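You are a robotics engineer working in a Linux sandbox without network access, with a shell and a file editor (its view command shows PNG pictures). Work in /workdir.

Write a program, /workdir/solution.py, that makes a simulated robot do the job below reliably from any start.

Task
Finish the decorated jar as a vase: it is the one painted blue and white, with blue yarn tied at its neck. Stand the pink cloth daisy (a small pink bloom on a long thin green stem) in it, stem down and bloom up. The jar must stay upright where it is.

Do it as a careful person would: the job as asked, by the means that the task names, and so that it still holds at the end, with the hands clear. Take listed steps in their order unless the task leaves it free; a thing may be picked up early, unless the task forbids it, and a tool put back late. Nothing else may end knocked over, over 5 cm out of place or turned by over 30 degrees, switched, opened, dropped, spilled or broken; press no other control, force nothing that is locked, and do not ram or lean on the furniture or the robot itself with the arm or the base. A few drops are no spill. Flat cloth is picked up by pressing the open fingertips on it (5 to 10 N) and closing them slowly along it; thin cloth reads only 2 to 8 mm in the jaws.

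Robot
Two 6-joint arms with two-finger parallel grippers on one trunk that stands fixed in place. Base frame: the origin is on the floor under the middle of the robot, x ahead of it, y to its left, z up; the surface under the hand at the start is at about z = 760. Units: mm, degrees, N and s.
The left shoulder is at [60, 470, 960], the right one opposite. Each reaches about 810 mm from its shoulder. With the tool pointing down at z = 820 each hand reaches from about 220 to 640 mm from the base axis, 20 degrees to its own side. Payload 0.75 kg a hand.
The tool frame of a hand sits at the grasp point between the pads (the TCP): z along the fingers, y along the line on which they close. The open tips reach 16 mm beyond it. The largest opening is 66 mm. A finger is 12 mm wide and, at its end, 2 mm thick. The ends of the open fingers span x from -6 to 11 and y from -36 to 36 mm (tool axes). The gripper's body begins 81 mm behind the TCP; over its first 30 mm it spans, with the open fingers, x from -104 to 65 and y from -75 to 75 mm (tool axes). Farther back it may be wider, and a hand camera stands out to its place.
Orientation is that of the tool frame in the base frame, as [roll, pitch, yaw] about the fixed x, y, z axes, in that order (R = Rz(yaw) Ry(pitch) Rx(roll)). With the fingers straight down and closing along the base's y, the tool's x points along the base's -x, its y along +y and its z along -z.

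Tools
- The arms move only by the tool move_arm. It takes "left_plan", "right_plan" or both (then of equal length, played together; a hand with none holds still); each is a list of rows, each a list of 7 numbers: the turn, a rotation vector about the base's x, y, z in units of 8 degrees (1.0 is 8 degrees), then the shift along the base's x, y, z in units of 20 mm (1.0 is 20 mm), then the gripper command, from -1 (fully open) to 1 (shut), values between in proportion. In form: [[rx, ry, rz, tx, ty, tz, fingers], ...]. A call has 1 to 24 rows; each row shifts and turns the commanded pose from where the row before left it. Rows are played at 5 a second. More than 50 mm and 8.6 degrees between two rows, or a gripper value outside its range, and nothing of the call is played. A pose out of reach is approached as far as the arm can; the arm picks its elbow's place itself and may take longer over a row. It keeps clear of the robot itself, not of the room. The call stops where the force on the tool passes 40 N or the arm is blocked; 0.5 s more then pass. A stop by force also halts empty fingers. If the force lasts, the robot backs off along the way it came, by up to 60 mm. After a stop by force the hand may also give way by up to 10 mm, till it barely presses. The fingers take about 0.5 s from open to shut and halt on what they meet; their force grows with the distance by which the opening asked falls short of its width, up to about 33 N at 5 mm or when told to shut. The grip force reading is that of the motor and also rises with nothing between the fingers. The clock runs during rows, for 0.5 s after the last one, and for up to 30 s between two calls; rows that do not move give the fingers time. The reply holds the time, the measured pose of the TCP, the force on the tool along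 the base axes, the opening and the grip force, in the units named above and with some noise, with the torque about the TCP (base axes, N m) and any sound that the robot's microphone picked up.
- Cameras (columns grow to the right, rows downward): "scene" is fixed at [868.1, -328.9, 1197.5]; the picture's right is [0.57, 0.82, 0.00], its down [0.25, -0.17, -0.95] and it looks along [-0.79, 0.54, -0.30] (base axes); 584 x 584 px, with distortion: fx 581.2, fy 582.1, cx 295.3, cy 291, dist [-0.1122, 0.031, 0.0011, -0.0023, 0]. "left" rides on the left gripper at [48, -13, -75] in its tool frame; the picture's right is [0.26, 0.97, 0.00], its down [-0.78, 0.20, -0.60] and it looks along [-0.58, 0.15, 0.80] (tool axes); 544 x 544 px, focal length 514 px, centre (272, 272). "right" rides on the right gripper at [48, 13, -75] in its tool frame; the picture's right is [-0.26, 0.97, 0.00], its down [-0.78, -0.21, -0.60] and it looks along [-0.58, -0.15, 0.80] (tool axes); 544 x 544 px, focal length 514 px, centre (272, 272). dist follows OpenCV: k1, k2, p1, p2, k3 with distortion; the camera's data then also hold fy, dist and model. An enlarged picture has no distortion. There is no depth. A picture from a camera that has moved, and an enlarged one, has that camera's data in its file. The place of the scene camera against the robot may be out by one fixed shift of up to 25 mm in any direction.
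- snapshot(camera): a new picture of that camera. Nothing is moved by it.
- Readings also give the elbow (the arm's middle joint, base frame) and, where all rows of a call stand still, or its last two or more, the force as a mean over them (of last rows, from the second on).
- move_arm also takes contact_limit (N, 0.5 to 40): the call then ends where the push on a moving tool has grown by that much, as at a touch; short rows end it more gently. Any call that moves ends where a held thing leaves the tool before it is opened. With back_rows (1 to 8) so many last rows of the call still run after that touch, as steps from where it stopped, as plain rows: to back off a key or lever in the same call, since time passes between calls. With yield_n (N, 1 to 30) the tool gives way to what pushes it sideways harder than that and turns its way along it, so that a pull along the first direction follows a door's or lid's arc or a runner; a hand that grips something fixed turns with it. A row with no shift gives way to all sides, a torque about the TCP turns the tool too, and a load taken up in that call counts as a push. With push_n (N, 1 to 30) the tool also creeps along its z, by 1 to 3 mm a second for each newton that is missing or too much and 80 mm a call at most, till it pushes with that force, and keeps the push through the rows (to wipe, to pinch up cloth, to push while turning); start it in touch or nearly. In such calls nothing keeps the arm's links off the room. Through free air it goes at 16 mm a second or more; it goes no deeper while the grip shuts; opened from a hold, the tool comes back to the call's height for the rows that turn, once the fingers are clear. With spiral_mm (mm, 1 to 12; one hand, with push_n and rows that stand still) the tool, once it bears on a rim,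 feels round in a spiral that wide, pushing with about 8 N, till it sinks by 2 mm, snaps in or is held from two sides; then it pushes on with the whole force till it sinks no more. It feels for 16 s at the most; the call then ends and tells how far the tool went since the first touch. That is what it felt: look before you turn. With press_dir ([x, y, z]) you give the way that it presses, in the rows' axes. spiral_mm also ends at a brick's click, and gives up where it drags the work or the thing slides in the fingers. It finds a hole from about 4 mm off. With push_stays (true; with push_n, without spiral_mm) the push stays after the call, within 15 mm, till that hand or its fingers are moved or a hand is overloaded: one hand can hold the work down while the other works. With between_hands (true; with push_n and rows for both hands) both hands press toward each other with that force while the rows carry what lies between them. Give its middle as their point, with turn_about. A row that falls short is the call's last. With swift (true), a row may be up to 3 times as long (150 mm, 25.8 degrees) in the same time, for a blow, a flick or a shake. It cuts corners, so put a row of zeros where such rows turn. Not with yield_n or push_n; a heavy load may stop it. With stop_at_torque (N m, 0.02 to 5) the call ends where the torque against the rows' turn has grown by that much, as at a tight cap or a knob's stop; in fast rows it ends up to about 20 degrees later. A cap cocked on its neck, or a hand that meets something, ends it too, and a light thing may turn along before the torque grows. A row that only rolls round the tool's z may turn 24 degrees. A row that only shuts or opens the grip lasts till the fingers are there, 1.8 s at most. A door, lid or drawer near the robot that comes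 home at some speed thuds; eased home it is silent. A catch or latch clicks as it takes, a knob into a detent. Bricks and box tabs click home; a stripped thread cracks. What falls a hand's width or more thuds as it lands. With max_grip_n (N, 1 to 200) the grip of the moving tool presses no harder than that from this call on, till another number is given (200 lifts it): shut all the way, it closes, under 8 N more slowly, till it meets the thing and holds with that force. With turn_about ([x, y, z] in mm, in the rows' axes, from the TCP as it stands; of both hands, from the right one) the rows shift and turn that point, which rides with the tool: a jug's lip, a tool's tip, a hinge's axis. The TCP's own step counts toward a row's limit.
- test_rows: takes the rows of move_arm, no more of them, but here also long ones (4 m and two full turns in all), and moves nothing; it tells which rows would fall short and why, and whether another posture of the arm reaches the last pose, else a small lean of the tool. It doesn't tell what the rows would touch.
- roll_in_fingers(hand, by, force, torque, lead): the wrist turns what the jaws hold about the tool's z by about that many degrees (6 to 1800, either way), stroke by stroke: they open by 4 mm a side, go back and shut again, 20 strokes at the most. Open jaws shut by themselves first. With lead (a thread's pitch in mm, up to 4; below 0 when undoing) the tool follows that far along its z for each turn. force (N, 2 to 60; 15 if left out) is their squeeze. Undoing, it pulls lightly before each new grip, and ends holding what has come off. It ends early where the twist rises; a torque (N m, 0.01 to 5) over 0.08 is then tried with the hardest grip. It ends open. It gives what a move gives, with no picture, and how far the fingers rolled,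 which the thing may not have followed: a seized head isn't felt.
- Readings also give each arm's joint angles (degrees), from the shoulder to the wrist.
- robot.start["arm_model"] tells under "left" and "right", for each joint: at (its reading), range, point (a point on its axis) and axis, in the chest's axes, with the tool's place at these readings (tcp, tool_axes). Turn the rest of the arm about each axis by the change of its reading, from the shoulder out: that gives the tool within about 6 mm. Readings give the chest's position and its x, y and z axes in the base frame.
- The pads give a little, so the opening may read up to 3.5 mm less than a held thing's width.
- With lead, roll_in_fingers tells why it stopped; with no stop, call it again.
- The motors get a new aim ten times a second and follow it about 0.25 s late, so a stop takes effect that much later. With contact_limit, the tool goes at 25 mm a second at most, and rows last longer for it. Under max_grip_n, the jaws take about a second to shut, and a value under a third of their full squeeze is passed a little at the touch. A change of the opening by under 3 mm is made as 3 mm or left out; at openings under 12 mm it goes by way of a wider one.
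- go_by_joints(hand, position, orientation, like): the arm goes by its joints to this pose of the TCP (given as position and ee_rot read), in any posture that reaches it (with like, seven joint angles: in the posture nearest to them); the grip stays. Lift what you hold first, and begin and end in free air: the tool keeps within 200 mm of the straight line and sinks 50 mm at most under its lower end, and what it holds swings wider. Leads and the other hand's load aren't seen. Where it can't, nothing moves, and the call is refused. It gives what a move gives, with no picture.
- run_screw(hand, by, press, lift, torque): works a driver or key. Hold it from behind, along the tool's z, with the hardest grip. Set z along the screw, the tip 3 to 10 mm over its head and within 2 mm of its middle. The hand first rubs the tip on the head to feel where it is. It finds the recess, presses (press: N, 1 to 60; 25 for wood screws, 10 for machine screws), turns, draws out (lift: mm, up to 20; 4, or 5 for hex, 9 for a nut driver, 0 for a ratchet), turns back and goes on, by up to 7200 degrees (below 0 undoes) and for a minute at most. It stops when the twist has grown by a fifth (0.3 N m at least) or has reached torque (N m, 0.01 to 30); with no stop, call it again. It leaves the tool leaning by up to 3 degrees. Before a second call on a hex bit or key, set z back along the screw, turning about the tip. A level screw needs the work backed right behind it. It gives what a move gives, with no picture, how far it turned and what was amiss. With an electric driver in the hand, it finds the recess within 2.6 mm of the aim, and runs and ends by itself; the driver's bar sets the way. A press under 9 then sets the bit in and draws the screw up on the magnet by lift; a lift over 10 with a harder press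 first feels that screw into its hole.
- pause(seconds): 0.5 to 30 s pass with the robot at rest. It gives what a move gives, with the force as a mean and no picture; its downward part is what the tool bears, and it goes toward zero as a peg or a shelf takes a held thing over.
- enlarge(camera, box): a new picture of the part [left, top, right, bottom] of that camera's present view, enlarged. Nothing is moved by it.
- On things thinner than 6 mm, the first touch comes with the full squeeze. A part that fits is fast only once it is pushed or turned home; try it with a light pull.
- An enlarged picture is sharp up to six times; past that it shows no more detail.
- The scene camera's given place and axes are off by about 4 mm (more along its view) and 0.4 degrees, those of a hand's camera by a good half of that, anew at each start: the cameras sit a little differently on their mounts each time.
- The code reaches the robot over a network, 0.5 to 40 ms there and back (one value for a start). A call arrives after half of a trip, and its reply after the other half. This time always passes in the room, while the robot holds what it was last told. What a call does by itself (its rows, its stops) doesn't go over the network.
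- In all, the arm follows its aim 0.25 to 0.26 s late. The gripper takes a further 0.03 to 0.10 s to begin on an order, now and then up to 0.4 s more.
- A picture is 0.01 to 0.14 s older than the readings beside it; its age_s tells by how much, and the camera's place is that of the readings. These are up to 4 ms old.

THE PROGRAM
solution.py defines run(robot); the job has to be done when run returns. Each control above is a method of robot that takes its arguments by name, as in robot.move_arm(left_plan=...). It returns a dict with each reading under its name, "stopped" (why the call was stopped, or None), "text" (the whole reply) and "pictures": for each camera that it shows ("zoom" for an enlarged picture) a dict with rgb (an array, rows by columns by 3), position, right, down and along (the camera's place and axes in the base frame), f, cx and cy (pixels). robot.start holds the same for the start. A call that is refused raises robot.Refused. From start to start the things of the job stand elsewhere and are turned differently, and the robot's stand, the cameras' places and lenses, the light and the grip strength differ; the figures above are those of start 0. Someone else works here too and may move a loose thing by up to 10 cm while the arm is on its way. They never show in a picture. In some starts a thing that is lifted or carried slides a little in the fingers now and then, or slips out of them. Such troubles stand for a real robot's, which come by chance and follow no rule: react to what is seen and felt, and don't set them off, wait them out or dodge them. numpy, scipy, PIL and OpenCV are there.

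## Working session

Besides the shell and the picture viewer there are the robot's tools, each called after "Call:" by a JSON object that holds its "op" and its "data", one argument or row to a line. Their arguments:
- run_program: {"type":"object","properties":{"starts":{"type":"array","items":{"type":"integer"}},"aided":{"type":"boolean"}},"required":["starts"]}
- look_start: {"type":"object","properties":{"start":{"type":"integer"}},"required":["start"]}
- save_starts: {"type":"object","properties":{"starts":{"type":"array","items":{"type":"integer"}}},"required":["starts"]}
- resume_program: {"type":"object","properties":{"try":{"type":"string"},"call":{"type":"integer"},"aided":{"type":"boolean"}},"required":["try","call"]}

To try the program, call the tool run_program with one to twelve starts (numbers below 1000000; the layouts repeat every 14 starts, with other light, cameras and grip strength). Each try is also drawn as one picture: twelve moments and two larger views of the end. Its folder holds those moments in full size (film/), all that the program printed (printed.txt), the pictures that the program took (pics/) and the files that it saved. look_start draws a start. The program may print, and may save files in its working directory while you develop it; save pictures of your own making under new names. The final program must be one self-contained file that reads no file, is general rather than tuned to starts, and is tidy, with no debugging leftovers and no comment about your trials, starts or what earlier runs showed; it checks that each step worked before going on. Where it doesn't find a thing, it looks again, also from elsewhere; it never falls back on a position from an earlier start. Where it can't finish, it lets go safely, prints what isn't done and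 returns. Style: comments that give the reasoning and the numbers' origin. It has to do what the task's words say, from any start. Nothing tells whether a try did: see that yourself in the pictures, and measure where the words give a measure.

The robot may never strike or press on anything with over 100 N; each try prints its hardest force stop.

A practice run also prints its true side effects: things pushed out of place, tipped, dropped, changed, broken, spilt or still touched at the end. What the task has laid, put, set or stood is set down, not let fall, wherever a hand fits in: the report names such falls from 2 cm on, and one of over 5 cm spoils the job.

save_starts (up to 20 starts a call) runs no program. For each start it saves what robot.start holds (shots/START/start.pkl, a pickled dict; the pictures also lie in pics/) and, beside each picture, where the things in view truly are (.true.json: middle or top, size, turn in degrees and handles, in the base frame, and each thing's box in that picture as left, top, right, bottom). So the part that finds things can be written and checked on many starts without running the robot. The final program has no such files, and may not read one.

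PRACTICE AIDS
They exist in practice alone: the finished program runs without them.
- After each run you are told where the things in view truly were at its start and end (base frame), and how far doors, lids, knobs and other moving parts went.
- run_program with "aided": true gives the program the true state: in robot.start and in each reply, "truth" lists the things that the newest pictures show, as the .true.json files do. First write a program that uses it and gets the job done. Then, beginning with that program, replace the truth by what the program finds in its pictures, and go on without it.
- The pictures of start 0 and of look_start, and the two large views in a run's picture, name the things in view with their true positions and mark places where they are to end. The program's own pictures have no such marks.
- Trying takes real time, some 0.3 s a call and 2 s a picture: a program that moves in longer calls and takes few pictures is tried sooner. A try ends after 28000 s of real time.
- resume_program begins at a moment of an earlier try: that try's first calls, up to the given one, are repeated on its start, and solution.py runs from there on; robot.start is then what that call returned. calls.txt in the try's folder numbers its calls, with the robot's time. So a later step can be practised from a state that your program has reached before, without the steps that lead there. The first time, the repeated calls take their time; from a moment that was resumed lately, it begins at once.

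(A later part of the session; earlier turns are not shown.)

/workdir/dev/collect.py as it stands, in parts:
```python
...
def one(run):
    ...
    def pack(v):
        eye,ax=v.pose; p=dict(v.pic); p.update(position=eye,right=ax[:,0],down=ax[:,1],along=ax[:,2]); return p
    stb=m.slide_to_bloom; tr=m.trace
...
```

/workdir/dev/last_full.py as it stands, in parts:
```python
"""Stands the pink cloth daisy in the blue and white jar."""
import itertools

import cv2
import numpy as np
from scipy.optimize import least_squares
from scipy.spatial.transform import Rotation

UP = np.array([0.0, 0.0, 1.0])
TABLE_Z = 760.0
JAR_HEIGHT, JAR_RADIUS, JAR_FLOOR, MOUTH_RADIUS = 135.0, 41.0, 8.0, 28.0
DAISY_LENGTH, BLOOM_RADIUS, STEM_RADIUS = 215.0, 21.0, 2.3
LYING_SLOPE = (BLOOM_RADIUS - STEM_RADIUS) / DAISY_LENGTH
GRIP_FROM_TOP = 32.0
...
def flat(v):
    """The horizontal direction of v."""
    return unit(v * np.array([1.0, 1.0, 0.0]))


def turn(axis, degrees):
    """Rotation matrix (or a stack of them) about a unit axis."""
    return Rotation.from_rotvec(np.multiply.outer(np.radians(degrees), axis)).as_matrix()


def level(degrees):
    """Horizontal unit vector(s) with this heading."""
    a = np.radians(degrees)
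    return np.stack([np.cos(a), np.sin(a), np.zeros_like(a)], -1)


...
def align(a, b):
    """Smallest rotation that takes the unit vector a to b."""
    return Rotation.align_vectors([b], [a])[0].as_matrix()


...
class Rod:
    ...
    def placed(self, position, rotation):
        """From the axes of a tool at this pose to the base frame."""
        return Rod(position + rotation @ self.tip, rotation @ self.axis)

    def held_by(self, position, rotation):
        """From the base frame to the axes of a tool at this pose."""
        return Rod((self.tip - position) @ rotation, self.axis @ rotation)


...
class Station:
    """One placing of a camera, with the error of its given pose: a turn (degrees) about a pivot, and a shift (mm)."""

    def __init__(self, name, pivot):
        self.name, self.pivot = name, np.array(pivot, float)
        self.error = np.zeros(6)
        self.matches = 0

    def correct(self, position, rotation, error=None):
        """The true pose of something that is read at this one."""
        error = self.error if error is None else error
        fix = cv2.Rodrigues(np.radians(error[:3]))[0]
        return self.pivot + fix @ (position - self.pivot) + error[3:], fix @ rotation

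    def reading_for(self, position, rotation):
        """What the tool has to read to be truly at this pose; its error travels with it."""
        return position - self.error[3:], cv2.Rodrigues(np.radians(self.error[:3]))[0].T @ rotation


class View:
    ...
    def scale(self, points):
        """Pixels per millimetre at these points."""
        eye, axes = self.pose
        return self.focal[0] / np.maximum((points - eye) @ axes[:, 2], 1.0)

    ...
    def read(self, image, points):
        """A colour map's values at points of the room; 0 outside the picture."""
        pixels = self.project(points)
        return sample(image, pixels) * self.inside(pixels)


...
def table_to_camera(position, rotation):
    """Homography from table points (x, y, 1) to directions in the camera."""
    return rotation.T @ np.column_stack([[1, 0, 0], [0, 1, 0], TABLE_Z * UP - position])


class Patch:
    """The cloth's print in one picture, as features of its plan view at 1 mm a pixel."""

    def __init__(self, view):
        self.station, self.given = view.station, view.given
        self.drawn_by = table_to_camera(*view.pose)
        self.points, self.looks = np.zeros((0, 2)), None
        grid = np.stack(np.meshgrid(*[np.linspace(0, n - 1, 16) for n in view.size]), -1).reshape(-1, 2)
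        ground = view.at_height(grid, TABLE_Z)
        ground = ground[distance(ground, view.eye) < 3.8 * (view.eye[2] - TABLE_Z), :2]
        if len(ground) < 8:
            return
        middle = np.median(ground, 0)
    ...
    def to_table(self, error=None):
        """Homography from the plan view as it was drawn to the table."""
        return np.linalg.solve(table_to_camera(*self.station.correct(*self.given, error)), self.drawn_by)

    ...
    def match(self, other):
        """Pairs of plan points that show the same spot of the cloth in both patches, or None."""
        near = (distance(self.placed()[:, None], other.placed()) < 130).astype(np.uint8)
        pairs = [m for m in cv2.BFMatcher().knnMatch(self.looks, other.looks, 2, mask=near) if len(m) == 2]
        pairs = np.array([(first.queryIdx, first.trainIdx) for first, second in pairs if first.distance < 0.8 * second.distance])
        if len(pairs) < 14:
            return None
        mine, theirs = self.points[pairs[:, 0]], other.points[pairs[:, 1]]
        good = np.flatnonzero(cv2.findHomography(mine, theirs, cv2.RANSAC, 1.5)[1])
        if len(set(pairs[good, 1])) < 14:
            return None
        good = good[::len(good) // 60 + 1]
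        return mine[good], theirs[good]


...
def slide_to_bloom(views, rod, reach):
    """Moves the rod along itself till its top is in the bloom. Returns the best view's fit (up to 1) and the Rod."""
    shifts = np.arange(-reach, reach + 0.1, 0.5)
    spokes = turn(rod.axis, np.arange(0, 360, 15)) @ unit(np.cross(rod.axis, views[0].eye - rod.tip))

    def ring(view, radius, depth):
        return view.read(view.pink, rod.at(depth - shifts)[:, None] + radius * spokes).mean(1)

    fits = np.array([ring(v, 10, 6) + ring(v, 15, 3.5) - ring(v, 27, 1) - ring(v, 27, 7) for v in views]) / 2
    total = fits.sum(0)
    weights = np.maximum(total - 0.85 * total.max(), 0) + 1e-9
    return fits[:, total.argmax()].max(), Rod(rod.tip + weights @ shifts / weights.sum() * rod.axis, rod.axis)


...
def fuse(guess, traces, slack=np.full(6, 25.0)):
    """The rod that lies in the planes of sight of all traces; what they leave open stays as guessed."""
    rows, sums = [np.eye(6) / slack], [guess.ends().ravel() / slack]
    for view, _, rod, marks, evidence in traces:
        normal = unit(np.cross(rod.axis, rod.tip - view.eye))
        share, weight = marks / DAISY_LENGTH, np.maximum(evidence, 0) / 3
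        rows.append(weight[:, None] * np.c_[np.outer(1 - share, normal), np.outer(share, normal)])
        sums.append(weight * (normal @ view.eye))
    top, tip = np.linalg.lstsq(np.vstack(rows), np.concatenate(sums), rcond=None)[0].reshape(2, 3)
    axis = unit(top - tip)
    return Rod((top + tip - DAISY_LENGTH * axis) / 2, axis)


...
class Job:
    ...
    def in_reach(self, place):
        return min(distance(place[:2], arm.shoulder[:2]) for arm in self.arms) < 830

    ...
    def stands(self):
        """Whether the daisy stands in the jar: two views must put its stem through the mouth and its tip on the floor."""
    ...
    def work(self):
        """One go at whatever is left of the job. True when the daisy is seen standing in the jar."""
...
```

View /workdir/tmp/a.png

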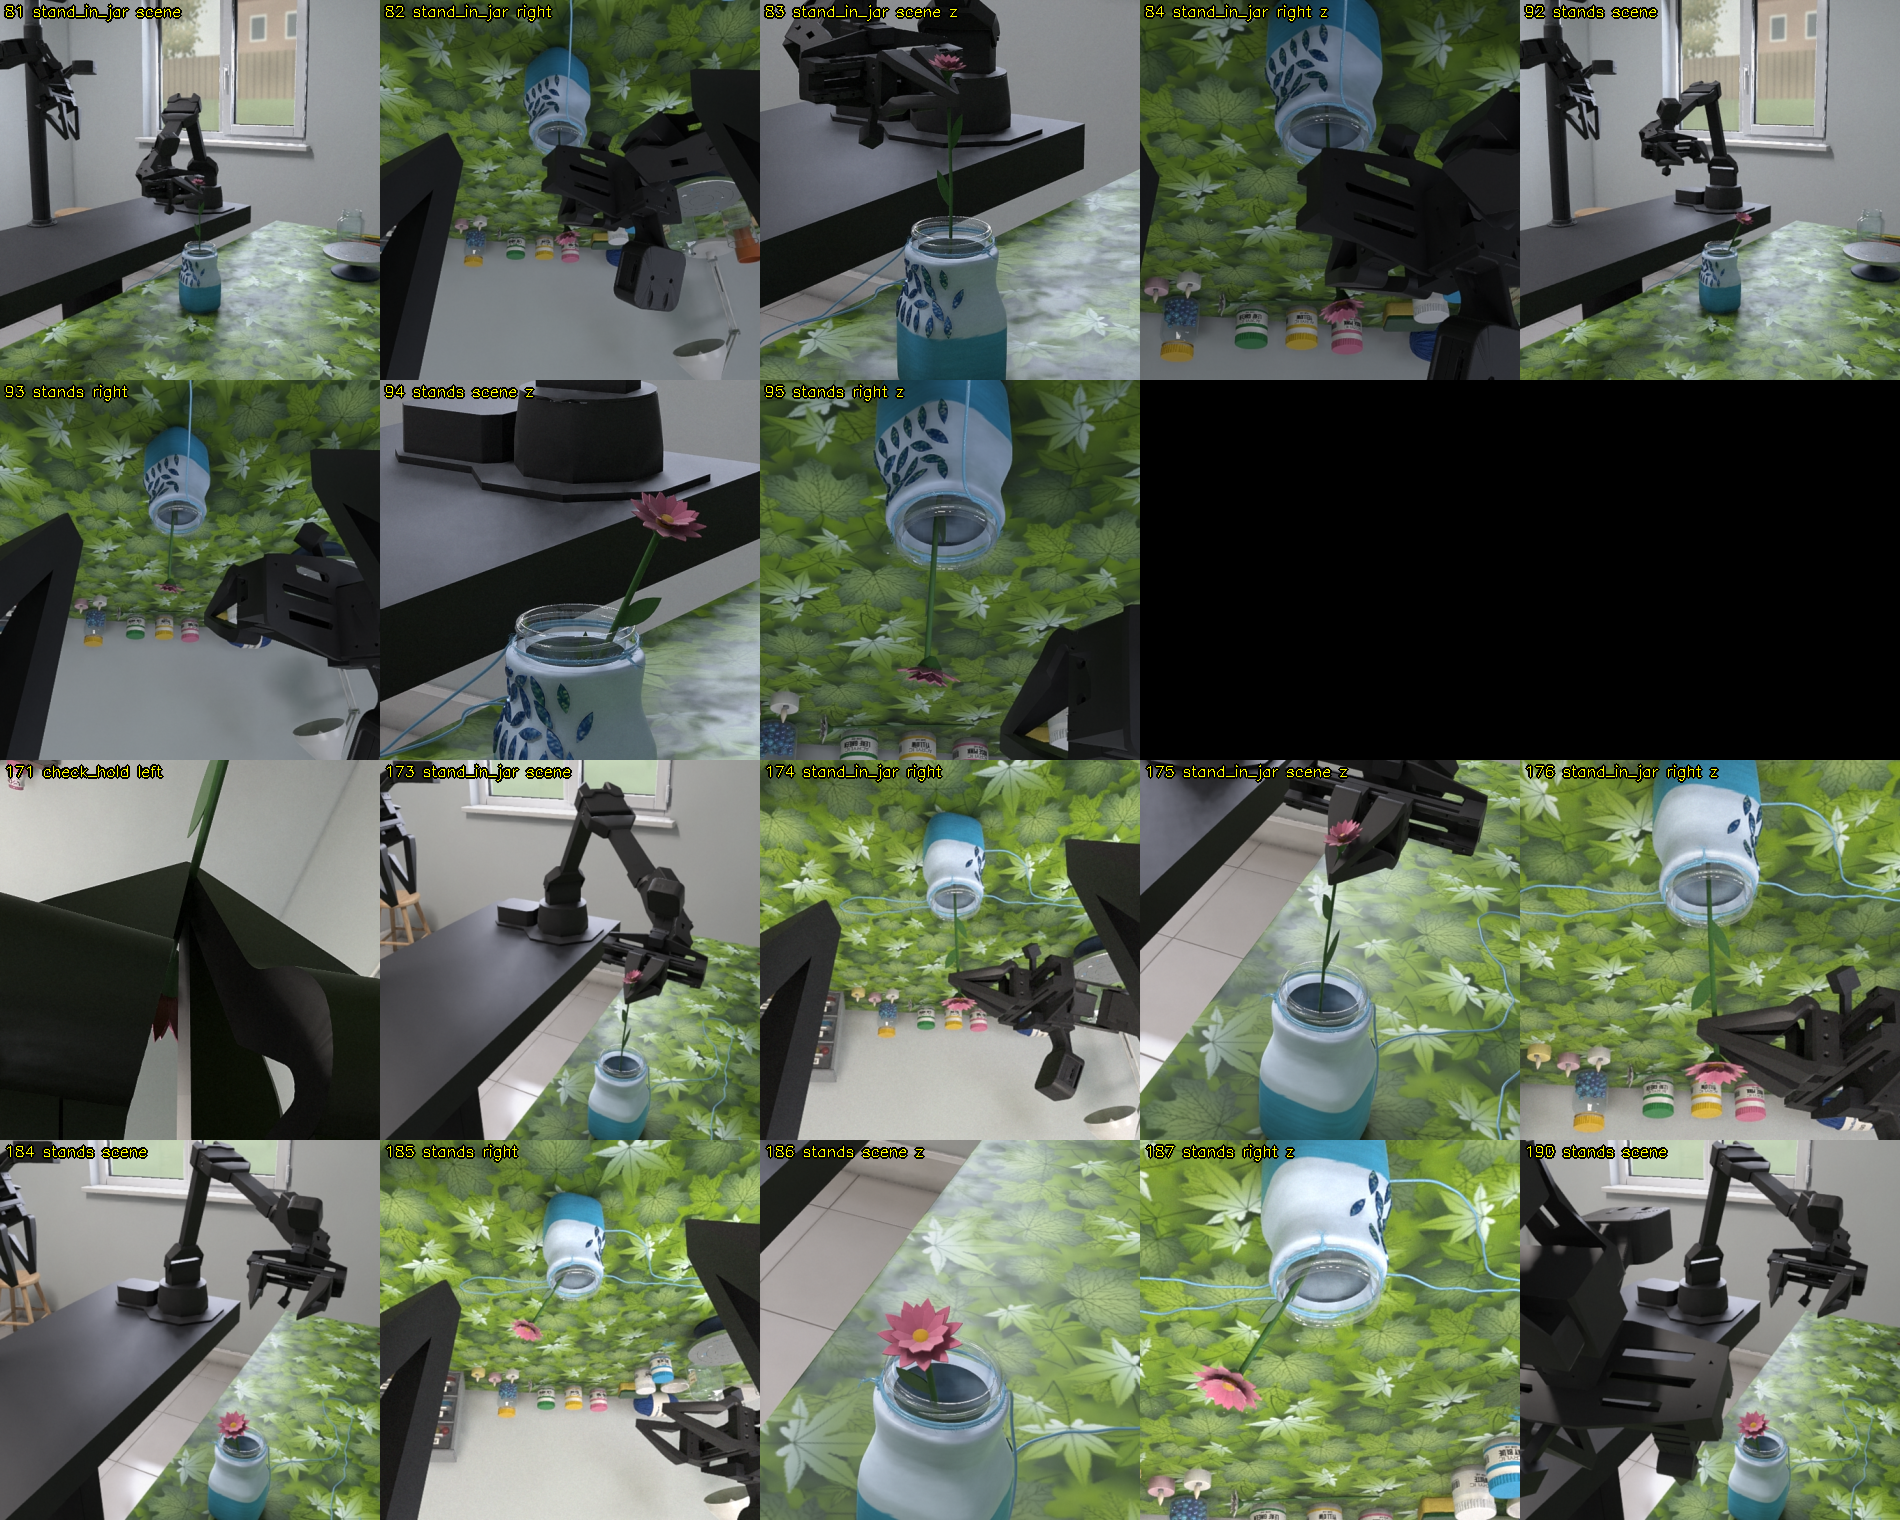

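```bash
cd /workdir && cat > dev/p1.py <<'E'
"""Stands the pink cloth daisy in the blue and white jar.

The arms are soft and their readings are some degrees off, so nothing is placed by readings alone:

1. The print of the table cloth ties all pictures together and gives the true pose of each camera and hand.
2. The jar is found by its two colours, the daisy as a pink spot with a straight green stem running from it.
3. One hand pinches the stem just under the bloom and turns level, so that the stem hangs plumb.
4. The scene camera and the other hand's camera guide the stem through the mouth and down to the jar's floor.
5. The hand opens and draws back, and the cameras check that the daisy stands.

A step that fails raises Trouble; the hand backs out and the job goes on from what is then seen.
Units are mm and degrees, places are in the base frame, and a pose is (position, rotation matrix).
"""
import itertools
from collections import Counter, namedtuple

import cv2
import numpy as np
from scipy.optimize import least_squares
from scipy.spatial.transform import Rotation

UP = np.array([0.0, 0.0, 1.0])
TABLE_Z = 760.0  # Given with the task.

# Measured sizes of the two things. The jar is 81 mm square with round corners; its radius is taken over the corners.
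JAR_HEIGHT, JAR_RADIUS, JAR_FLOOR, MOUTH_RADIUS = 135.0, 44.0, 8.0, 28.0
DAISY_LENGTH, BLOOM_RADIUS, STEM_RADIUS = 215.0, 21.0, 1.7
LYING_Z = TABLE_Z + 19.5  # A lying daisy rests on its petals and its tip: this is the middle of its bloom.
STANDING_Z = TABLE_Z + 205  # The same for a daisy that leans in the jar by the 20 to 25 degrees that the mouth allows.

# Gripper commands. Ajar (43 mm) leaves the bloom in sight; narrow (20 mm) keeps yarn beside the stem out of the pinch.
OPEN, AJAR, NARROW, SHUT = -1.0, -0.3, 0.4, 1.0
SQUEEZE = 15  # N: plenty for a few grams, and half of what the fingers can do.
# Tool axes, from the gripper's description. The stem is pinched in the middle of the fingers' width and 9 mm from
# their ends, so that the ends pass over any yarn that lies under a daisy propped up by its bloom.
PINCH = np.array([2.5, 0.0, 7.0])
FINGERTIPS = np.array([[x, y, 16.0] for x in (-6, 11) for y in (-11, 11)])
# Balls (x, y, z, radius) that cover the wrist, the gripper's body, its camera and the open fingers, in tool axes.
HAND_BALLS = np.array([
    [0, 0, -200, 42], [0, 0, -150, 42], [0, 0, -100, 30], [0, 52, -98, 28], [0, -52, -98, 28],
    [-78, 0, -104, 33], [-42, 0, -118, 26], [48, 0, -85, 20],
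    [0, 42, -58, 26], [0, -42, -58, 26], [0, 34, -24, 16], [0, -34, -24, 16]], float)
# The robot's own stand, measured: the box of the plank that carries the arms, and the pole behind it.
PLANK = np.array([[-290.0, -630.0, 770.0], [165.0, 630.0, 840.0]])
POLE = np.array([-250.0, 0.0])

HOVER = 80.0  # Height over the grasp where the arm's swings begin and end; joint friction eats up to 20 mm of it.
LEAN = 8.0  # The daisy is let go leaning away from the hand, so that it tips away from the fingers.
RETREAT = 110.0  # Takes the fingers past the bloom whichever way it leans: 70 mm of lean, its radius and a margin.


class Trouble(Exception):
    """A step did not work."""


# ---------------------------------------------------------------- geometry

def unit(v):
    return v / np.linalg.norm(v, axis=-1, keepdims=True)


def flat(v):
    """The horizontal direction of v."""
    return unit(v * np.array([1.0, 1.0, 0.0]))


def turn(axis, degrees):
    """Rotation matrix (or a stack of them) about a unit axis."""
    return Rotation.from_rotvec(np.multiply.outer(np.radians(degrees), axis)).as_matrix()


def level(degrees):
    """Horizontal unit vector(s) with this heading."""
    a = np.radians(degrees)
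    return np.stack([np.cos(a), np.sin(a), np.zeros_like(a)], -1)


def angle_about(axis, a, b):
    """Signed angle that turns a towards b about the axis."""
    return np.degrees(np.arctan2(axis @ np.cross(a, b), a @ b - (a @ axis) * (b @ axis)))


def angle_between(a, b):
    return np.degrees(np.arctan2(np.linalg.norm(np.cross(a, b)), a @ b))


def align(a, b):
    """Smallest rotation that takes the unit vector a to b."""
    return turn(unit(np.cross(a, b) + 1e-12), angle_between(a, b))


def distance(a, b):
    return np.linalg.norm(a - b, axis=-1)


def ramp(value, low, high):
    """0 below low, 1 above high, and linear between them."""
    return np.clip((value - low) / (high - low), 0, 1)


def square_grid(steps):
    """All horizontal offsets with x and y taken from the steps."""
    return np.stack(np.meshgrid(steps, steps, 0.0), -1).reshape(-1, 3)


class Rod:
    """The daisy's axis: the middle of the bloom's top, and the unit vector from the stem's tip towards it."""

    def __init__(self, top, axis):
        self.top, self.axis = np.asarray(top, float), unit(np.asarray(axis, float))

    @classmethod
    def resting(cls, top, heading):
        """With the tip on the table."""
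        rise = np.clip((top[2] - TABLE_Z - STEM_RADIUS) / DAISY_LENGTH, 0, 0.85)
        return cls(top, np.sqrt(1 - rise ** 2) * level(heading) + rise * UP)

    @property
    def tip(self):
        return self.at(DAISY_LENGTH)

    def at(self, from_top):
        return self.top - np.multiply.outer(from_top, self.axis)

    def at_height(self, z):
        return self.top + self.axis * (z - self.top[2]) / self.axis[2]

    def ends(self):
        return self.at([0, DAISY_LENGTH])

    def turned(self, from_top, axis):
        """Swung about one of its points into this direction."""
        return Rod(self.at(from_top) + from_top * axis, axis)

    def placed(self, position, rotation):
        """From the axes of a tool at this pose to the base frame."""
        return Rod(position + rotation @ self.top, rotation @ self.axis)

    def held_by(self, position, rotation):
        """From the base frame to the axes of a tool at this pose."""
        return Rod((self.top - position) @ rotation, self.axis @ rotation)


# ---------------------------------------------------------------- cameras

def camera_pose(picture):
    axes = np.column_stack([picture["right"], picture["down"], picture["along"]])
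    return np.array(picture["position"], float), Rotation.from_matrix(axes).as_matrix()


def sample(image, pixels):
    """Interpolated values of an image at an array of pixel places."""
    grid = pixels.reshape(-1, pixels.shape[-2], 2).astype(np.float32)
    values = cv2.remap(image, grid, None, cv2.INTER_LINEAR, borderMode=cv2.BORDER_REPLICATE)
    return values.reshape(pixels.shape[:-1] + image.shape[2:])


class Station:
    """One placing of a camera, with the error of its given pose: a turn (degrees) about a pivot, and a shift (mm)."""

    def __init__(self, name, pivot, error=np.zeros(6)):
        self.name, self.pivot, self.error = name, np.array(pivot, float), error
        self.matches = 0  # How many spots of the cloth tie it to other stations.

    def correct(self, position, rotation, error=None):
        """The true pose of something that is read at this one."""
        error = self.error if error is None else error
        fix = cv2.Rodrigues(np.radians(error[:3]))[0]
        return self.pivot + fix @ (position - self.pivot) + error[3:], fix @ rotation

    def reading_for(self, position, rotation):
        """What the tool has to read to be truly at this pose; on a short way its error travels with it."""
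        return position - self.error[3:], cv2.Rodrigues(np.radians(self.error[:3]))[0].T @ rotation


class View:
    """A picture with its camera model and its colour maps (0 to 1)."""

    def __init__(self, picture, station):
        self.station, self.given = station, camera_pose(picture)
        self.focal = np.array([picture["f"], picture.get("fy", picture["f"])])
        self.centre = np.array([picture["cx"], picture["cy"]]) - 0.5
        self.dist = np.array(picture.get("dist", np.zeros(5)), float)
        self.size = np.array(picture["rgb"].shape[1::-1])
        # Differences of logarithms are colour ratios, which stay the same in light and shade. The ramps lie between
        # each thing's colour and the cloth's, with about 0.1 to spare for a camera's colour cast.
        self.log = np.log(picture["rgb"].astype(np.float32) + 8)
        red, green, blue = cv2.GaussianBlur(self.log, (0, 0), 0.8).transpose(2, 0, 1)
        self.pink = ramp(red - green, 0.15, 0.35) * ramp(blue - green + 0.15 * (red - green), -0.05, 0.08)
        self.blue = ramp(green - red, 0.3, 0.5) * ramp(blue - green, -0.12, 0.02)
        self.white = ramp(blue - green, -0.12, -0.02) * (1 - self.blue) * ramp(green - np.median(green), -0.9, -0.5)
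        self.cloth = ramp(2 * green - red - blue, 0.05, 0.25) * ramp(green - blue, 0.0, 0.1)
        # Green against red tells the stem from the cloth best; the other two channels vary more within the print.
        self.tint = np.dstack([green - red, 0.4 * (green - blue), 0.35 * green])

    @property
    def pose(self):
        return self.station.correct(*self.given)

    @property
    def eye(self):
        return self.pose[0]

    def project(self, points):
        eye, axes = self.pose
        local = (points - eye) @ axes
        spots = np.clip(local[..., :2] / np.maximum(local[..., 2:], 1e-3), -3, 3)
        if self.dist.any():
            k1, k2, p1, p2, k3 = self.dist
            x, y = spots[..., 0], spots[..., 1]
            r2 = np.minimum(x * x + y * y, 1)  # The lens model holds in the picture only; far outside it folds back.
            gain = 1 + r2 * (k1 + r2 * (k2 + r2 * k3))
            spots = np.stack([x * gain + 2 * p1 * x * y + p2 * (r2 + 2 * x * x),
                              y * gain + p1 * (r2 + 2 * y * y) + 2 * p2 * x * y], -1)
        return spots * self.focal + self.centre

    def rays(self, pixels):
        spots = ((pixels - self.centre) / self.focal).reshape(-1, 1, 2)
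        spots = cv2.undistortPoints(spots, np.eye(3), self.dist).reshape(-1, 2)
        return unit(np.c_[spots, np.ones(len(spots))] @ self.pose[1].T)

    def down_to(self, rays, z):
        """Where the rays reach this height; those that do not sink end far away."""
        return self.eye + rays * (z - self.eye[2]) / np.minimum(rays[..., 2:], -0.02)

    def scale(self, points):
        """Pixels per millimetre at these points."""
        eye, axes = self.pose
        return self.focal[0] / np.maximum((points - eye) @ axes[:, 2], 1.0)

    def inside(self, pixels):
        return ((pixels >= 0) & (pixels <= self.size - 1)).all(-1)

    def shows(self, points):
        return self.inside(self.project(points))

    def read(self, image, points):
        """A colour map's values at points of the room; 0 outside the picture."""
        pixels = self.project(points)
        return sample(image, pixels) * self.inside(pixels)


def table_to_camera(position, rotation):
    """Homography from table points (x, y, 1) to directions in the camera."""
    return rotation.T @ np.column_stack([[1, 0, 0], [0, 1, 0], TABLE_Z * UP - position])


class Patch:
    """The cloth's print in one picture, as features of its plan view at 1 mm a pixel.

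    Plan views look alike from all sides and need no turning or scaling to be compared.
    """

    def __init__(self, view):
        self.station, self.given = view.station, view.given
        self.drawn_by = table_to_camera(*view.pose)
        self.points, self.looks = np.zeros((0, 2)), None
        grid = np.stack(np.meshgrid(*[np.linspace(0, n - 1, 16) for n in view.size]), -1).reshape(-1, 2)
        ground = view.down_to(view.rays(grid), TABLE_Z)
        # Seen at less than 15 degrees (sine 1 / 3.8) the print is too smeared to be of use.
        ground = ground[distance(ground, view.eye) < 3.8 * (view.eye[2] - TABLE_Z), :2]
        if len(ground) < 8:
            return
        middle = np.median(ground, 0)
        low, high = np.maximum(ground.min(0), middle - 450), np.minimum(ground.max(0), middle + 450)
        x, y = np.meshgrid(np.arange(low[0], high[0] + 20), np.arange(low[1], high[1] + 20))
        pixels = view.project(np.stack([x, y, np.full_like(x, TABLE_Z)], -1))
        blur = np.clip(0.3 * view.scale(np.r_[middle, TABLE_Z]), 0.3, 3)
        grey = sample(cv2.GaussianBlur(view.log[..., :2].mean(-1), (0, 0), blur), pixels)
        # Whatever is wider than a printed leaf's lobe is lighting and is taken out.
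        grey = np.clip(128 + 130 * (grey - cv2.GaussianBlur(grey, (0, 0), 12)), 0, 255).astype(np.uint8)
        cloth = view.inside(pixels) & (cv2.GaussianBlur(sample(view.cloth, pixels), (0, 0), 5) > 0.3)
        sift = cv2.SIFT_create(contrastThreshold=0.02)
        found = sift.detect(grey, cv2.erode(cloth.astype(np.uint8), np.ones((9, 9))))
        found = sorted({k.pt: k for k in found if k.size < 16}.values(), key=lambda k: -k.response)[:1200]
        if len(found) >= 12:
            unturned = [cv2.KeyPoint(*k.pt, k.size, 0, k.response, k.octave) for k in found]
            found, self.looks = sift.compute(grey, unturned)
            self.points = np.array([k.pt for k in found]) + low

    def to_table(self, error=None):
        """Homography from the plan view as it was drawn to the table."""
        return np.linalg.solve(table_to_camera(*self.station.correct(*self.given, error)), self.drawn_by)

    def placed(self):
        return cv2.perspectiveTransform(self.points[None], self.to_table())[0]

    def match(self, other):
        """Pairs of plan points that show the same spot of the cloth in both patches, or None."""
        # The print repeats, so only partners within what 6 degrees make at arm's length are considered.
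        near = (distance(self.placed()[:, None], other.placed()) < 130).astype(np.uint8)
        pairs = [m for m in cv2.BFMatcher().knnMatch(self.looks, other.looks, 2, mask=near) if len(m) == 2]
        pairs = np.array([(a.queryIdx, a.trainIdx) for a, b in pairs if a.distance < 0.8 * b.distance])
        # Any 4 pairs fit a homography; 14 do not by chance.
        if len(pairs) < 14:
            return None
        mine, theirs = self.points[pairs[:, 0]], other.points[pairs[:, 1]]
        good = np.flatnonzero(cv2.findHomography(mine, theirs, cv2.RANSAC, 1.5)[1])
        if len(set(pairs[good, 1])) < 14:
            return None
        good = good[::len(good) // 60 + 1]
        return mine[good], theirs[good]


class Survey:
    """Finds the errors of all stations from the spots of cloth that their pictures share."""

    def __init__(self):
        self.stations, self.patches, self.links = [], [], []

    def add(self, view):
        new = Patch(view)
        if not len(new.points):
            return
        if view.station not in self.stations:
            self.stations.append(view.station)
        shared = [(view.shows(np.c_[p.placed(), np.full(len(p.points), TABLE_Z)]).sum(), p)
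                  for p in self.patches if p.station is not view.station]
        links = []
        # A handful of partners fixes a pose; more only cost time.
        for _, old in sorted(shared, key=lambda s: -s[0])[:8]:
            pairs = new.match(old) if len(links) < 5 else None
            if pairs is not None:
                links.append((new, old, *pairs))
        if links and not self.adjust(self.links + links):
            return
        for _, old, points, _ in links:
            new.station.matches += len(points)
            old.station.matches += len(points)
        self.patches.append(new)
        self.links += links

    def adjust(self, links):
        """Fits the scene's station and the 8 newest of the hands. False if the links cannot all be right."""
        hands = [s for s in self.stations if s.name != "scene"]
        free = [s for s in self.stations if s not in hands[:-8]]
        links = [k for k in links if k[0].station in free or k[1].station in free]
        patches = {p for k in links for p in k[:2]}
        # Standard deviations from the robot's description: the scene camera is true in its axes but shifted by up
        # to 25 mm, a hand is some millimetres and 2 to 6 degrees off. A feature is good to about 0.8 mm.
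        spread = np.array([np.repeat([0.3, 12] if s.name == "scene" else [3, 4], 3) for s in free])

        def misfit(errors):
            error_of = dict(zip(free, errors.reshape(-1, 6)))
            maps = {p: p.to_table(error_of.get(p.station)) for p in patches}
            gaps = [cv2.perspectiveTransform(b[None], np.linalg.solve(maps[p], maps[q]))[0] - a for p, q, a, b in links]
            return np.r_[np.concatenate(gaps).ravel() / 0.8, errors / spread.ravel()]

        fit = least_squares(misfit, np.concatenate([s.error for s in free]), xtol=1e-4, ftol=1e-5, max_nfev=25)
        errors = fit.x.reshape(-1, 6)
        if np.abs(errors / spread).max() > 4.5 or np.percentile(np.abs(fit.fun), 98) > 3:
            return False
        for station, error in zip(free, errors):
            station.error = error
        return True


# ---------------------------------------------------------------- finding things

def spots(view, image):
    """(ray, solid angle) of each patch of a colour map that is more than grain."""
    _, _, stats, centres = cv2.connectedComponentsWithStats(cv2.dilate((image > 0.5).astype(np.uint8), np.ones((3, 3))))
    return [(view.rays(centre)[0], area / view.focal.prod())
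            for centre, area in zip(centres[1:], stats[1:, cv2.CC_STAT_AREA]) if area > 12]


def bloom_sized(solid_angle, far):
    """A bloom shows 1400 mm2 of its face, more with blur, and little when it is edge on and half hidden."""
    return 70 < solid_angle * far ** 2 < 2800


def blooms_at(view, z):
    """Where the pink spots of a view would be at this height, if they then have a bloom's size."""
    places = [(view.down_to(ray, z), size) for ray, size in spots(view, view.pink)]
    return [place for place, size in places if bloom_sized(size, distance(place, view.eye))]


def blooms_in_space(views):
    """Places where two cameras both see a pink spot of a bloom's size."""
    sightings = [(view, *spot) for view in views for spot in spots(view, view.pink)]
    places = []
    for (a, ray_a, size_a), (b, ray_b, size_b) in itertools.combinations(sightings, 2):
        if 15 < angle_between(ray_a, ray_b) < 165:
            far_a, far_b = np.linalg.lstsq(np.column_stack([ray_a, -ray_b]), b.eye - a.eye, rcond=None)[0]
            on_a, on_b = a.eye + far_a * ray_a, b.eye + far_b * ray_b
            # The middles of two views of one bloom differ by up to half its radius.
            if min(far_a, far_b) > 0 and distance(on_a, on_b) < 12:
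                if bloom_sized(size_a, far_a) and bloom_sized(size_b, far_b):
                    places.append((on_a + on_b) / 2)
    return places


def jar_fit(view, places):
    """How well a jar at each place agrees with the picture (up to 1), and its shares of blue and white.

    The jar is blue up to 55 mm and white from there to its shoulder at 110 mm. Blue beside it or ahead of its foot
    counts against a place: that centres the fit and rules out blue things of another size.
    """
    towards = flat(view.eye - places.mean(0))
    front = turn(UP, np.arange(-80, 81, 16)) @ towards
    sides = np.outer([-47, -43, 43, 47], np.cross(UP, towards))

    def mean_at(image, ring, heights):
        return view.read(image, places[:, None] + (ring[:, None] + np.outer(heights, UP)).reshape(-1, 3)).mean(1)

    blue = mean_at(view.blue, 37 * front, np.arange(3, 50, 6.5))
    white = mean_at(view.white, 36 * front, np.arange(64, 106, 8))
    spill = mean_at(view.blue, sides, [12, 24, 36, 48]) + mean_at(view.blue, 46 * front, [0])
    return 0.6 * blue + 0.4 * white - 0.3 * spill, blue, white


def find_jar(views, in_reach):
    """The middle of the jar's foot, or None if no view shows more than half of it."""
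    best, jar, tried = 0.5, None, []
    for view in views:
        for ray, size in spots(view, view.blue):
            # The blue band's face is about 4400 mm2; its middle is 28 mm up and as far ahead of the jar's axis.
            face = view.down_to(ray, TABLE_Z + 28)
            place = face - 28 * UP + 28 * flat(ray)
            if not 400 < size * distance(face, view.eye) ** 2 < 11000 or not in_reach(place):
                continue
            if any(distance(place, p) < 25 for p in tried):
                continue
            for reach in (40, 10):
                places = place + square_grid(np.linspace(-reach, reach, 17))
                fits = np.array([jar_fit(v, places) for v in views])
                total = fits[:, 0].sum(0)
                weights = np.maximum(total - 0.97 * total.max(), 0) + 1e-9
                place = weights @ places / weights.sum()
            tried.append(place)
            score, blue, white = fits[:, :, total.argmax()].T
            score = np.max(score * (blue > 0.55) * (white > 0.3))
            if score > best:
                best, jar = score, place
    return jar


def stem_evidence(view, points, axes):
    """For lines sampled at points (n, m, 3): how much each sample looks like a piece of stem, -0.3 to 1.

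    The cloth is green too, so colour is not enough. A stem differs from what lies on both sides of it in the same
    way, is a purer green than that, and hardly changes along its length.
    """
    middle = view.project(points)
    step = view.project(points + STEM_RADIUS * unit(np.cross(axes[:, None], points - view.eye))) - middle
    left, inner_a, inner_b, right = (sample(view.tint, middle + k * step) for k in (-1.9, -0.35, 0.35, 1.9))
    inner = (inner_a + inner_b) / 2
    contrast = np.sqrt(np.maximum(((inner - left) * (inner - right)).sum(-1), 0))
    greener = np.minimum(inner_a[..., 0], inner_b[..., 0]) - np.maximum(left[..., 0], right[..., 0])
    change = distance(inner[:, 1:], inner[:, :-1])
    change = np.minimum(np.c_[change[:, :1], change], np.c_[change, change[:, -1:]])
    green = ramp(inner[..., 0], 0.05, 0.22) * ramp(inner[..., 1], 0.0, 0.08)
    # The print's own grain makes about 0.04 in these units, a plainly visible stem 0.2.
    evidence = (contrast + np.clip(greener, -0.1, 0.1) - 1.5 * change - 0.04) / 0.15
    return np.clip(evidence, -0.3, 1) * green * view.inside(middle)


# The stem in one view: how many mm of it were seen, its line, and the samples' places along it with their evidence.
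Trace = namedtuple("Trace", "view seen rod marks evidence")


def trace(view, guess, pivot, spin, swing, slide, span):
    """The best line within this swing about the spin axis and this sideways slide of the guess.

    Pivot and span are measured from the daisy's top. The first pass steps by less than the stem's radius, so that
    it cannot be missed; the second refines it.
    """
    marks = np.linspace(*span, 36)
    centre, axis = guess.at(pivot), guess.axis
    pitch = np.degrees(STEM_RADIUS / np.abs(marks - pivot).max())
    for turns, slides in ((np.arange(-swing, swing, pitch), np.arange(-slide, slide + 0.1, 1.25)),
                          (np.linspace(-1.5, 1.5, 13) * pitch, np.linspace(-1.5, 1.5, 11))):
        axes = np.repeat(turn(spin, turns) @ axis, len(slides), 0)
        centres = centre + unit(np.cross(spin, axes)) * np.tile(slides, len(turns))[:, None]
        evidence = stem_evidence(view, centres[:, None] + (pivot - marks)[:, None] * axes[:, None], axes)
        best = evidence.sum(1).argmax()
        centre, axis = centres[best], axes[best]
    return Trace(view, evidence[best].mean() * np.ptp(marks), Rod(centre + pivot * axis, axis), marks, evidence[best])


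def traces_near(views, guess, pivot, swing, slide, span):
    """The stem's line in each view that shows it near the guess, the clearest first."""
    traces = []
    for view in views:
        marks = np.linspace(*span, 40)
        marks = marks[view.shows(guess.at(marks))]
        side = np.cross(unit(guess.at(pivot) - view.eye), guess.axis)
        # A piece under 20 mm, or one seen within 15 degrees of end on, has no direction to speak of.
        if len(marks) and np.ptp(marks) > 20 and np.linalg.norm(side) > 0.25:
            found = trace(view, guess, pivot, unit(np.cross(guess.axis, side)), swing, slide, marks[[0, -1]])
            # What the print gives by chance grows with the root of the length and stays under twice that.
            if found.seen > 2 * np.sqrt(np.ptp(marks)):
                traces.append(found)
    return sorted(traces, key=lambda t: -t.seen)


def spread_of(traces):
    """The widest angle between the traces' planes of sight, 0 to 90 degrees."""
    normals = [np.cross(t.rod.axis, t.rod.top - t.view.eye) for t in traces]
    return max([90 - abs(90 - angle_between(a, b)) for a, b in itertools.combinations(normals, 2)], default=0)


def fuse(guess, traces, slack=np.full(6, 25.0)):
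    """The rod that lies in the planes of sight of all traces; what they leave open stays as guessed.

    Slack is the guess's uncertainty (mm) in x, y and z of the top and of the tip; a clear trace is good to 0.5 mm.
    """
    rows, sums = [np.eye(6) / slack], [guess.ends().ravel() / slack]
    for view, _, rod, marks, evidence in traces:
        normal = unit(np.cross(rod.axis, rod.top - view.eye))
        share, weight = marks / DAISY_LENGTH, np.maximum(evidence, 0) / 3
        rows.append(weight[:, None] * np.c_[np.outer(1 - share, normal), np.outer(share, normal)])
        sums.append(weight * (normal @ view.eye))
    top, tip = np.linalg.lstsq(np.vstack(rows), np.concatenate(sums), rcond=None)[0].reshape(2, 3)
    return Rod(top, top - tip)


def slide_to_bloom(views, rod, reach):
    """Moves the rod along itself till its top is in the bloom. Returns the best view's fit (up to 1) and the Rod."""
    shifts = np.arange(-reach, reach + 0.1, 0.5)
    spokes = turn(rod.axis, np.arange(0, 360, 15)) @ unit(np.cross(rod.axis, views[0].eye - rod.top))

    def ring(view, radius, depth):
        return view.read(view.pink, rod.at(depth - shifts)[:, None] + radius * spokes).mean(1)

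    # The petals form a shallow cup: two rings that lie on it should be pink, two just outside it should not.
    fits = np.array([ring(v, 10, 6) + ring(v, 15, 3.5) - ring(v, 27, 1) - ring(v, 27, 7) for v in views]) / 2
    total = fits.sum(0)
    weights = np.maximum(total - 0.85 * total.max(), 0) + 1e-9
    return fits[:, total.argmax()].max(), Rod(rod.at(-weights @ shifts / weights.sum()), rod.axis)


def resting_daisy(view, bloom):
    """Tries every heading from a pink spot. Returns the length of stem seen (0 if it is no daisy) and the Rod."""
    found = trace(view, Rod.resting(bloom, 0.0), 0, UP, 180, 10, (20, DAISY_LENGTH - 8))
    fit, rod = slide_to_bloom([view], found.rod, 20)
    return found.seen * (fit > 0.2), rod


E
cat > dev/p2.py <<'E'
# ---------------------------------------------------------------- the arms

class Arm:
    """One arm: its model, its newest readings and its moves."""

    def __init__(self, robot, name):
        self.robot, self.name = robot, name
        self.grip = OPEN
        self.hold = None  # The daisy in the tool's axes as they are read, while it is in the fingers.
        start = robot.start
        model = start["arm_model"][name]
        self.used = [i for i, (low, high) in enumerate(model["range"]) if high > low]
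        self.range = np.array(model["range"])[self.used]
        chest = np.array(start["chest axes"])
        axes = unit(np.array(model["axis"])[self.used]) @ chest
        points = np.vstack([np.array(model["point"])[self.used], model["tcp"]]) @ chest + start["chest position"]
        tool = Rotation.from_matrix((np.array(model["tool_axes"]) @ chest).T).as_matrix()
        # The model is given at the present readings; turn it back to all joints at zero.
        for k, i in enumerate(self.used):
            back = turn(axes[k], -model["at"][i])
            points[k + 1:] = (points[k + 1:] - points[k]) @ back.T + points[k]
            axes[k + 1:] = axes[k + 1:] @ back.T
            tool = back @ tool
        self.axes, self.points, self.tool, self.shoulder = axes, points, tool, points[1]
        self.read(start)
        self.station, self.moved = Station(name, self.position), False
        eye, camera = camera_pose(start["pictures"][name])
        self.mount = (eye - self.position) @ self.rotation, self.rotation.T @ camera

    def read(self, reply):
        self.position = np.array(reply[self.name + "_position"])
        self.rotation = Rotation.from_euler("xyz", reply[self.name + "_ee_rot"], degrees=True).as_matrix()
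        self.joints = np.array(reply[self.name + "_joint angles"])[self.used]
        self.gap = reply[self.name + "_finger_gap"]

    def forward(self, joints):
        """Joint points (n, 7, 3; the last is the TCP) and tool axes (n, 3, 3)."""
        joints = np.atleast_2d(joints)
        rotation, chain = np.eye(3), [np.tile(self.points[0], (len(joints), 1))]
        for k in range(6):
            rotation = rotation @ turn(self.axes[k], joints[:, k])
            chain.append(chain[-1] + rotation @ (self.points[k + 1] - self.points[k]))
        return np.stack(chain, 1), rotation @ self.tool

    def solve(self, position, rotation):
        """Joint angles for a pose, with the elbow up and the wrist bent down as at the start; None if out of reach.

        The last three axes meet in the wrist, so the first three follow from its place alone.
        """
        ax, (_, shoulder, elbow, _, wrist, _, tcp) = self.axes, self.points
        aim = position + rotation @ self.tool.T @ (wrist - tcp) - shoulder
        upper, fore = elbow - shoulder, wrist - elbow
        a, b, reach = np.linalg.norm([upper, fore, aim], axis=1)
        if not 180 < reach < a + b - 10:  # Neither folded up nor stretched straight.
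            return None
        q = np.zeros(6)
        q[0] = angle_about(ax[0], np.cross(ax[1], UP), aim)
        q[2] = np.degrees(np.arccos((reach ** 2 - a * a - b * b) / (2 * a * b))) - angle_about(ax[2], upper, fore)
        q[1] = angle_about(ax[1], upper + turn(ax[2], q[2]) @ fore, turn(ax[0], -q[0]) @ aim)
        rest = (turn(ax[0], q[0]) @ turn(ax[1], q[1]) @ turn(ax[2], q[2])).T @ rotation @ self.tool.T
        frame = np.array([ax[3], ax[4], np.cross(ax[3], ax[4])])
        q[3:] = Rotation.from_matrix(frame @ rest @ frame.T).as_euler("XYX", degrees=True)
        q[5] *= np.sign(ax[5] @ ax[3])
        return q if self.margin(q) > 0 else None

    def solve_all(self, poses):
        """Joint angles for poses that follow each other; None if one is out of reach or a joint would wrap round."""
        joints = []
        for pose in poses:
            q = self.solve(*pose)
            if q is None or (joints and np.abs(q - joints[-1]).max() > 70):
                return None
            joints.append(q)
        return np.array(joints)

    def margin(self, q):
        """Degrees to spare. Six are kept for a hand's error; with the wrist within 15 of straight its rolls race."""
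        return min((q - self.range[:, 0]).min() - 6, (self.range[:, 1] - q).min() - 6, q[..., 4].min() - 15)

    def balls(self, joints=None, hold=None):
        """Balls (n, m, 4) that cover the arm at these joint angles, and the daisy if it is held."""
        chain, rotation = self.forward(self.joints if joints is None else joints)
        steps = np.linspace(0, 1, 6)[:, None]
        links = [chain[:, None, i] * (1 - steps) + chain[:, None, j] * steps for i, j in ((1, 2), (2, 4))]
        riders, hold = HAND_BALLS, hold or self.hold
        if hold:
            riders = np.r_[riders, np.c_[hold.at(np.linspace(0, DAISY_LENGTH, 8)), [BLOOM_RADIUS] + 7 * [5]]]
        centres = np.concatenate(links + [chain[:, None, 6] + riders[:, :3] @ rotation.transpose(0, 2, 1)], 1)
        radii = np.r_[np.full(12, 38.0), riders[:, 3]]  # The links are about 60 mm square.
        return np.dstack([centres, np.tile(radii, (len(centres), 1))])

    def send(self, rows, **options):
        """Plays rows of turn and shift with the present grip. Returns why the call was stopped, or None."""
        plan = np.c_[rows[:, :3] / 8, rows[:, 3:] / 20, np.full(len(rows), self.grip)]
        reply = self.robot.move_arm(**{self.name + "_plan": plan.tolist()}, **options)
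        self.read(reply)
        self.moved = True
        return reply["stopped"]

    def play(self, positions, rotations):
        """Moves by the steps between these poses."""
        turns = Rotation.from_matrix(rotations[1:] @ rotations[:-1].transpose(0, 2, 1)).as_rotvec(degrees=True)
        rows = np.c_[turns, np.diff(positions, axis=0)]
        for part in np.array_split(rows, -(-len(rows) // 24)):
            stopped = self.send(part)
            if stopped:
                raise Trouble(f"the {self.name} arm {stopped}")

    def follow(self, path):
        chain, rotations = self.forward(path)
        self.play(chain[:, 6], rotations)

    def straight(self, position, rotation, step):
        """One straight move, in rows of this length; a turn counts as the way of a point 250 mm out."""
        swing = Rotation.from_matrix(rotation @ self.rotation.T).as_rotvec()
        count = int(max(distance(position, self.position), 250 * np.linalg.norm(swing)) / step) + 1
        share = np.r_[np.linspace(0, 1, count + 1), 1][:, None]
        self.play(self.position + share * (position - self.position),
                  Rotation.from_rotvec(share * swing).as_matrix() @ self.rotation)

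    def settle(self, position, rotation, step=10.0, within=2.0):
        """The soft joints come to rest off their command, so what is left of the way is commanded again.

        Friction swallows some 7 mm of such corrections. More than that means touch, where each further
        millimetre would press harder.
        """
        self.straight(position, rotation, step)
        swallowed = 0.0
        while distance(position, self.position) > within and swallowed < 7:
            self.straight(position, rotation, step)
            swallowed += distance(position, self.position)
        if distance(position, self.position) > 12:
            raise Trouble(f"the {self.name} arm does not get to its place")

    def fingers(self, grip, **options):
        """The daisy rolls as the fingers close on it, which can end the call early; then it is given again."""
        self.grip = grip
        if self.send(np.zeros((6, 6)), **options):
            self.send(np.zeros((6, 6)), **options)


# ---------------------------------------------------------------- planning
# Costs are in rough degrees of wrist motion. They only rank choices that are all possible.

def jar_gap(balls, jar):
    """Least gap between the balls and the jar."""
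    beside = np.maximum(distance(balls[..., :2], jar[:2]) - JAR_RADIUS, 0)
    above = np.maximum(balls[..., 2] - TABLE_Z - JAR_HEIGHT, 0)
    return (np.hypot(beside, above) - balls[..., 3]).min(-1)


def room(balls, jar=None, others=None):
    """Least gap, for each posture, between the balls and the table, the robot's stand, the jar and other balls."""
    centres = balls[..., :3]
    gaps = [centres[..., 2] - TABLE_Z, distance(centres, np.clip(centres, *PLANK)), distance(centres[..., :2], POLE) - 60]
    if others is not None:
        others = others.reshape(-1, 4)
        # The other arm's place is uncertain too, by about 20 mm.
        gaps.append((distance(centres[..., None, :], others[:, :3]) - others[:, 3]).min(-1) - 20)
    gap = (np.min(gaps, 0) - balls[..., 3]).min(-1)
    return gap if jar is None else np.minimum(gap, jar_gap(balls, jar))


def sight(eye, targets, balls):
    """Least gap between the balls and the lines from the eye to the targets."""
    balls, lines = balls.reshape(-1, 4), np.atleast_2d(targets) - eye
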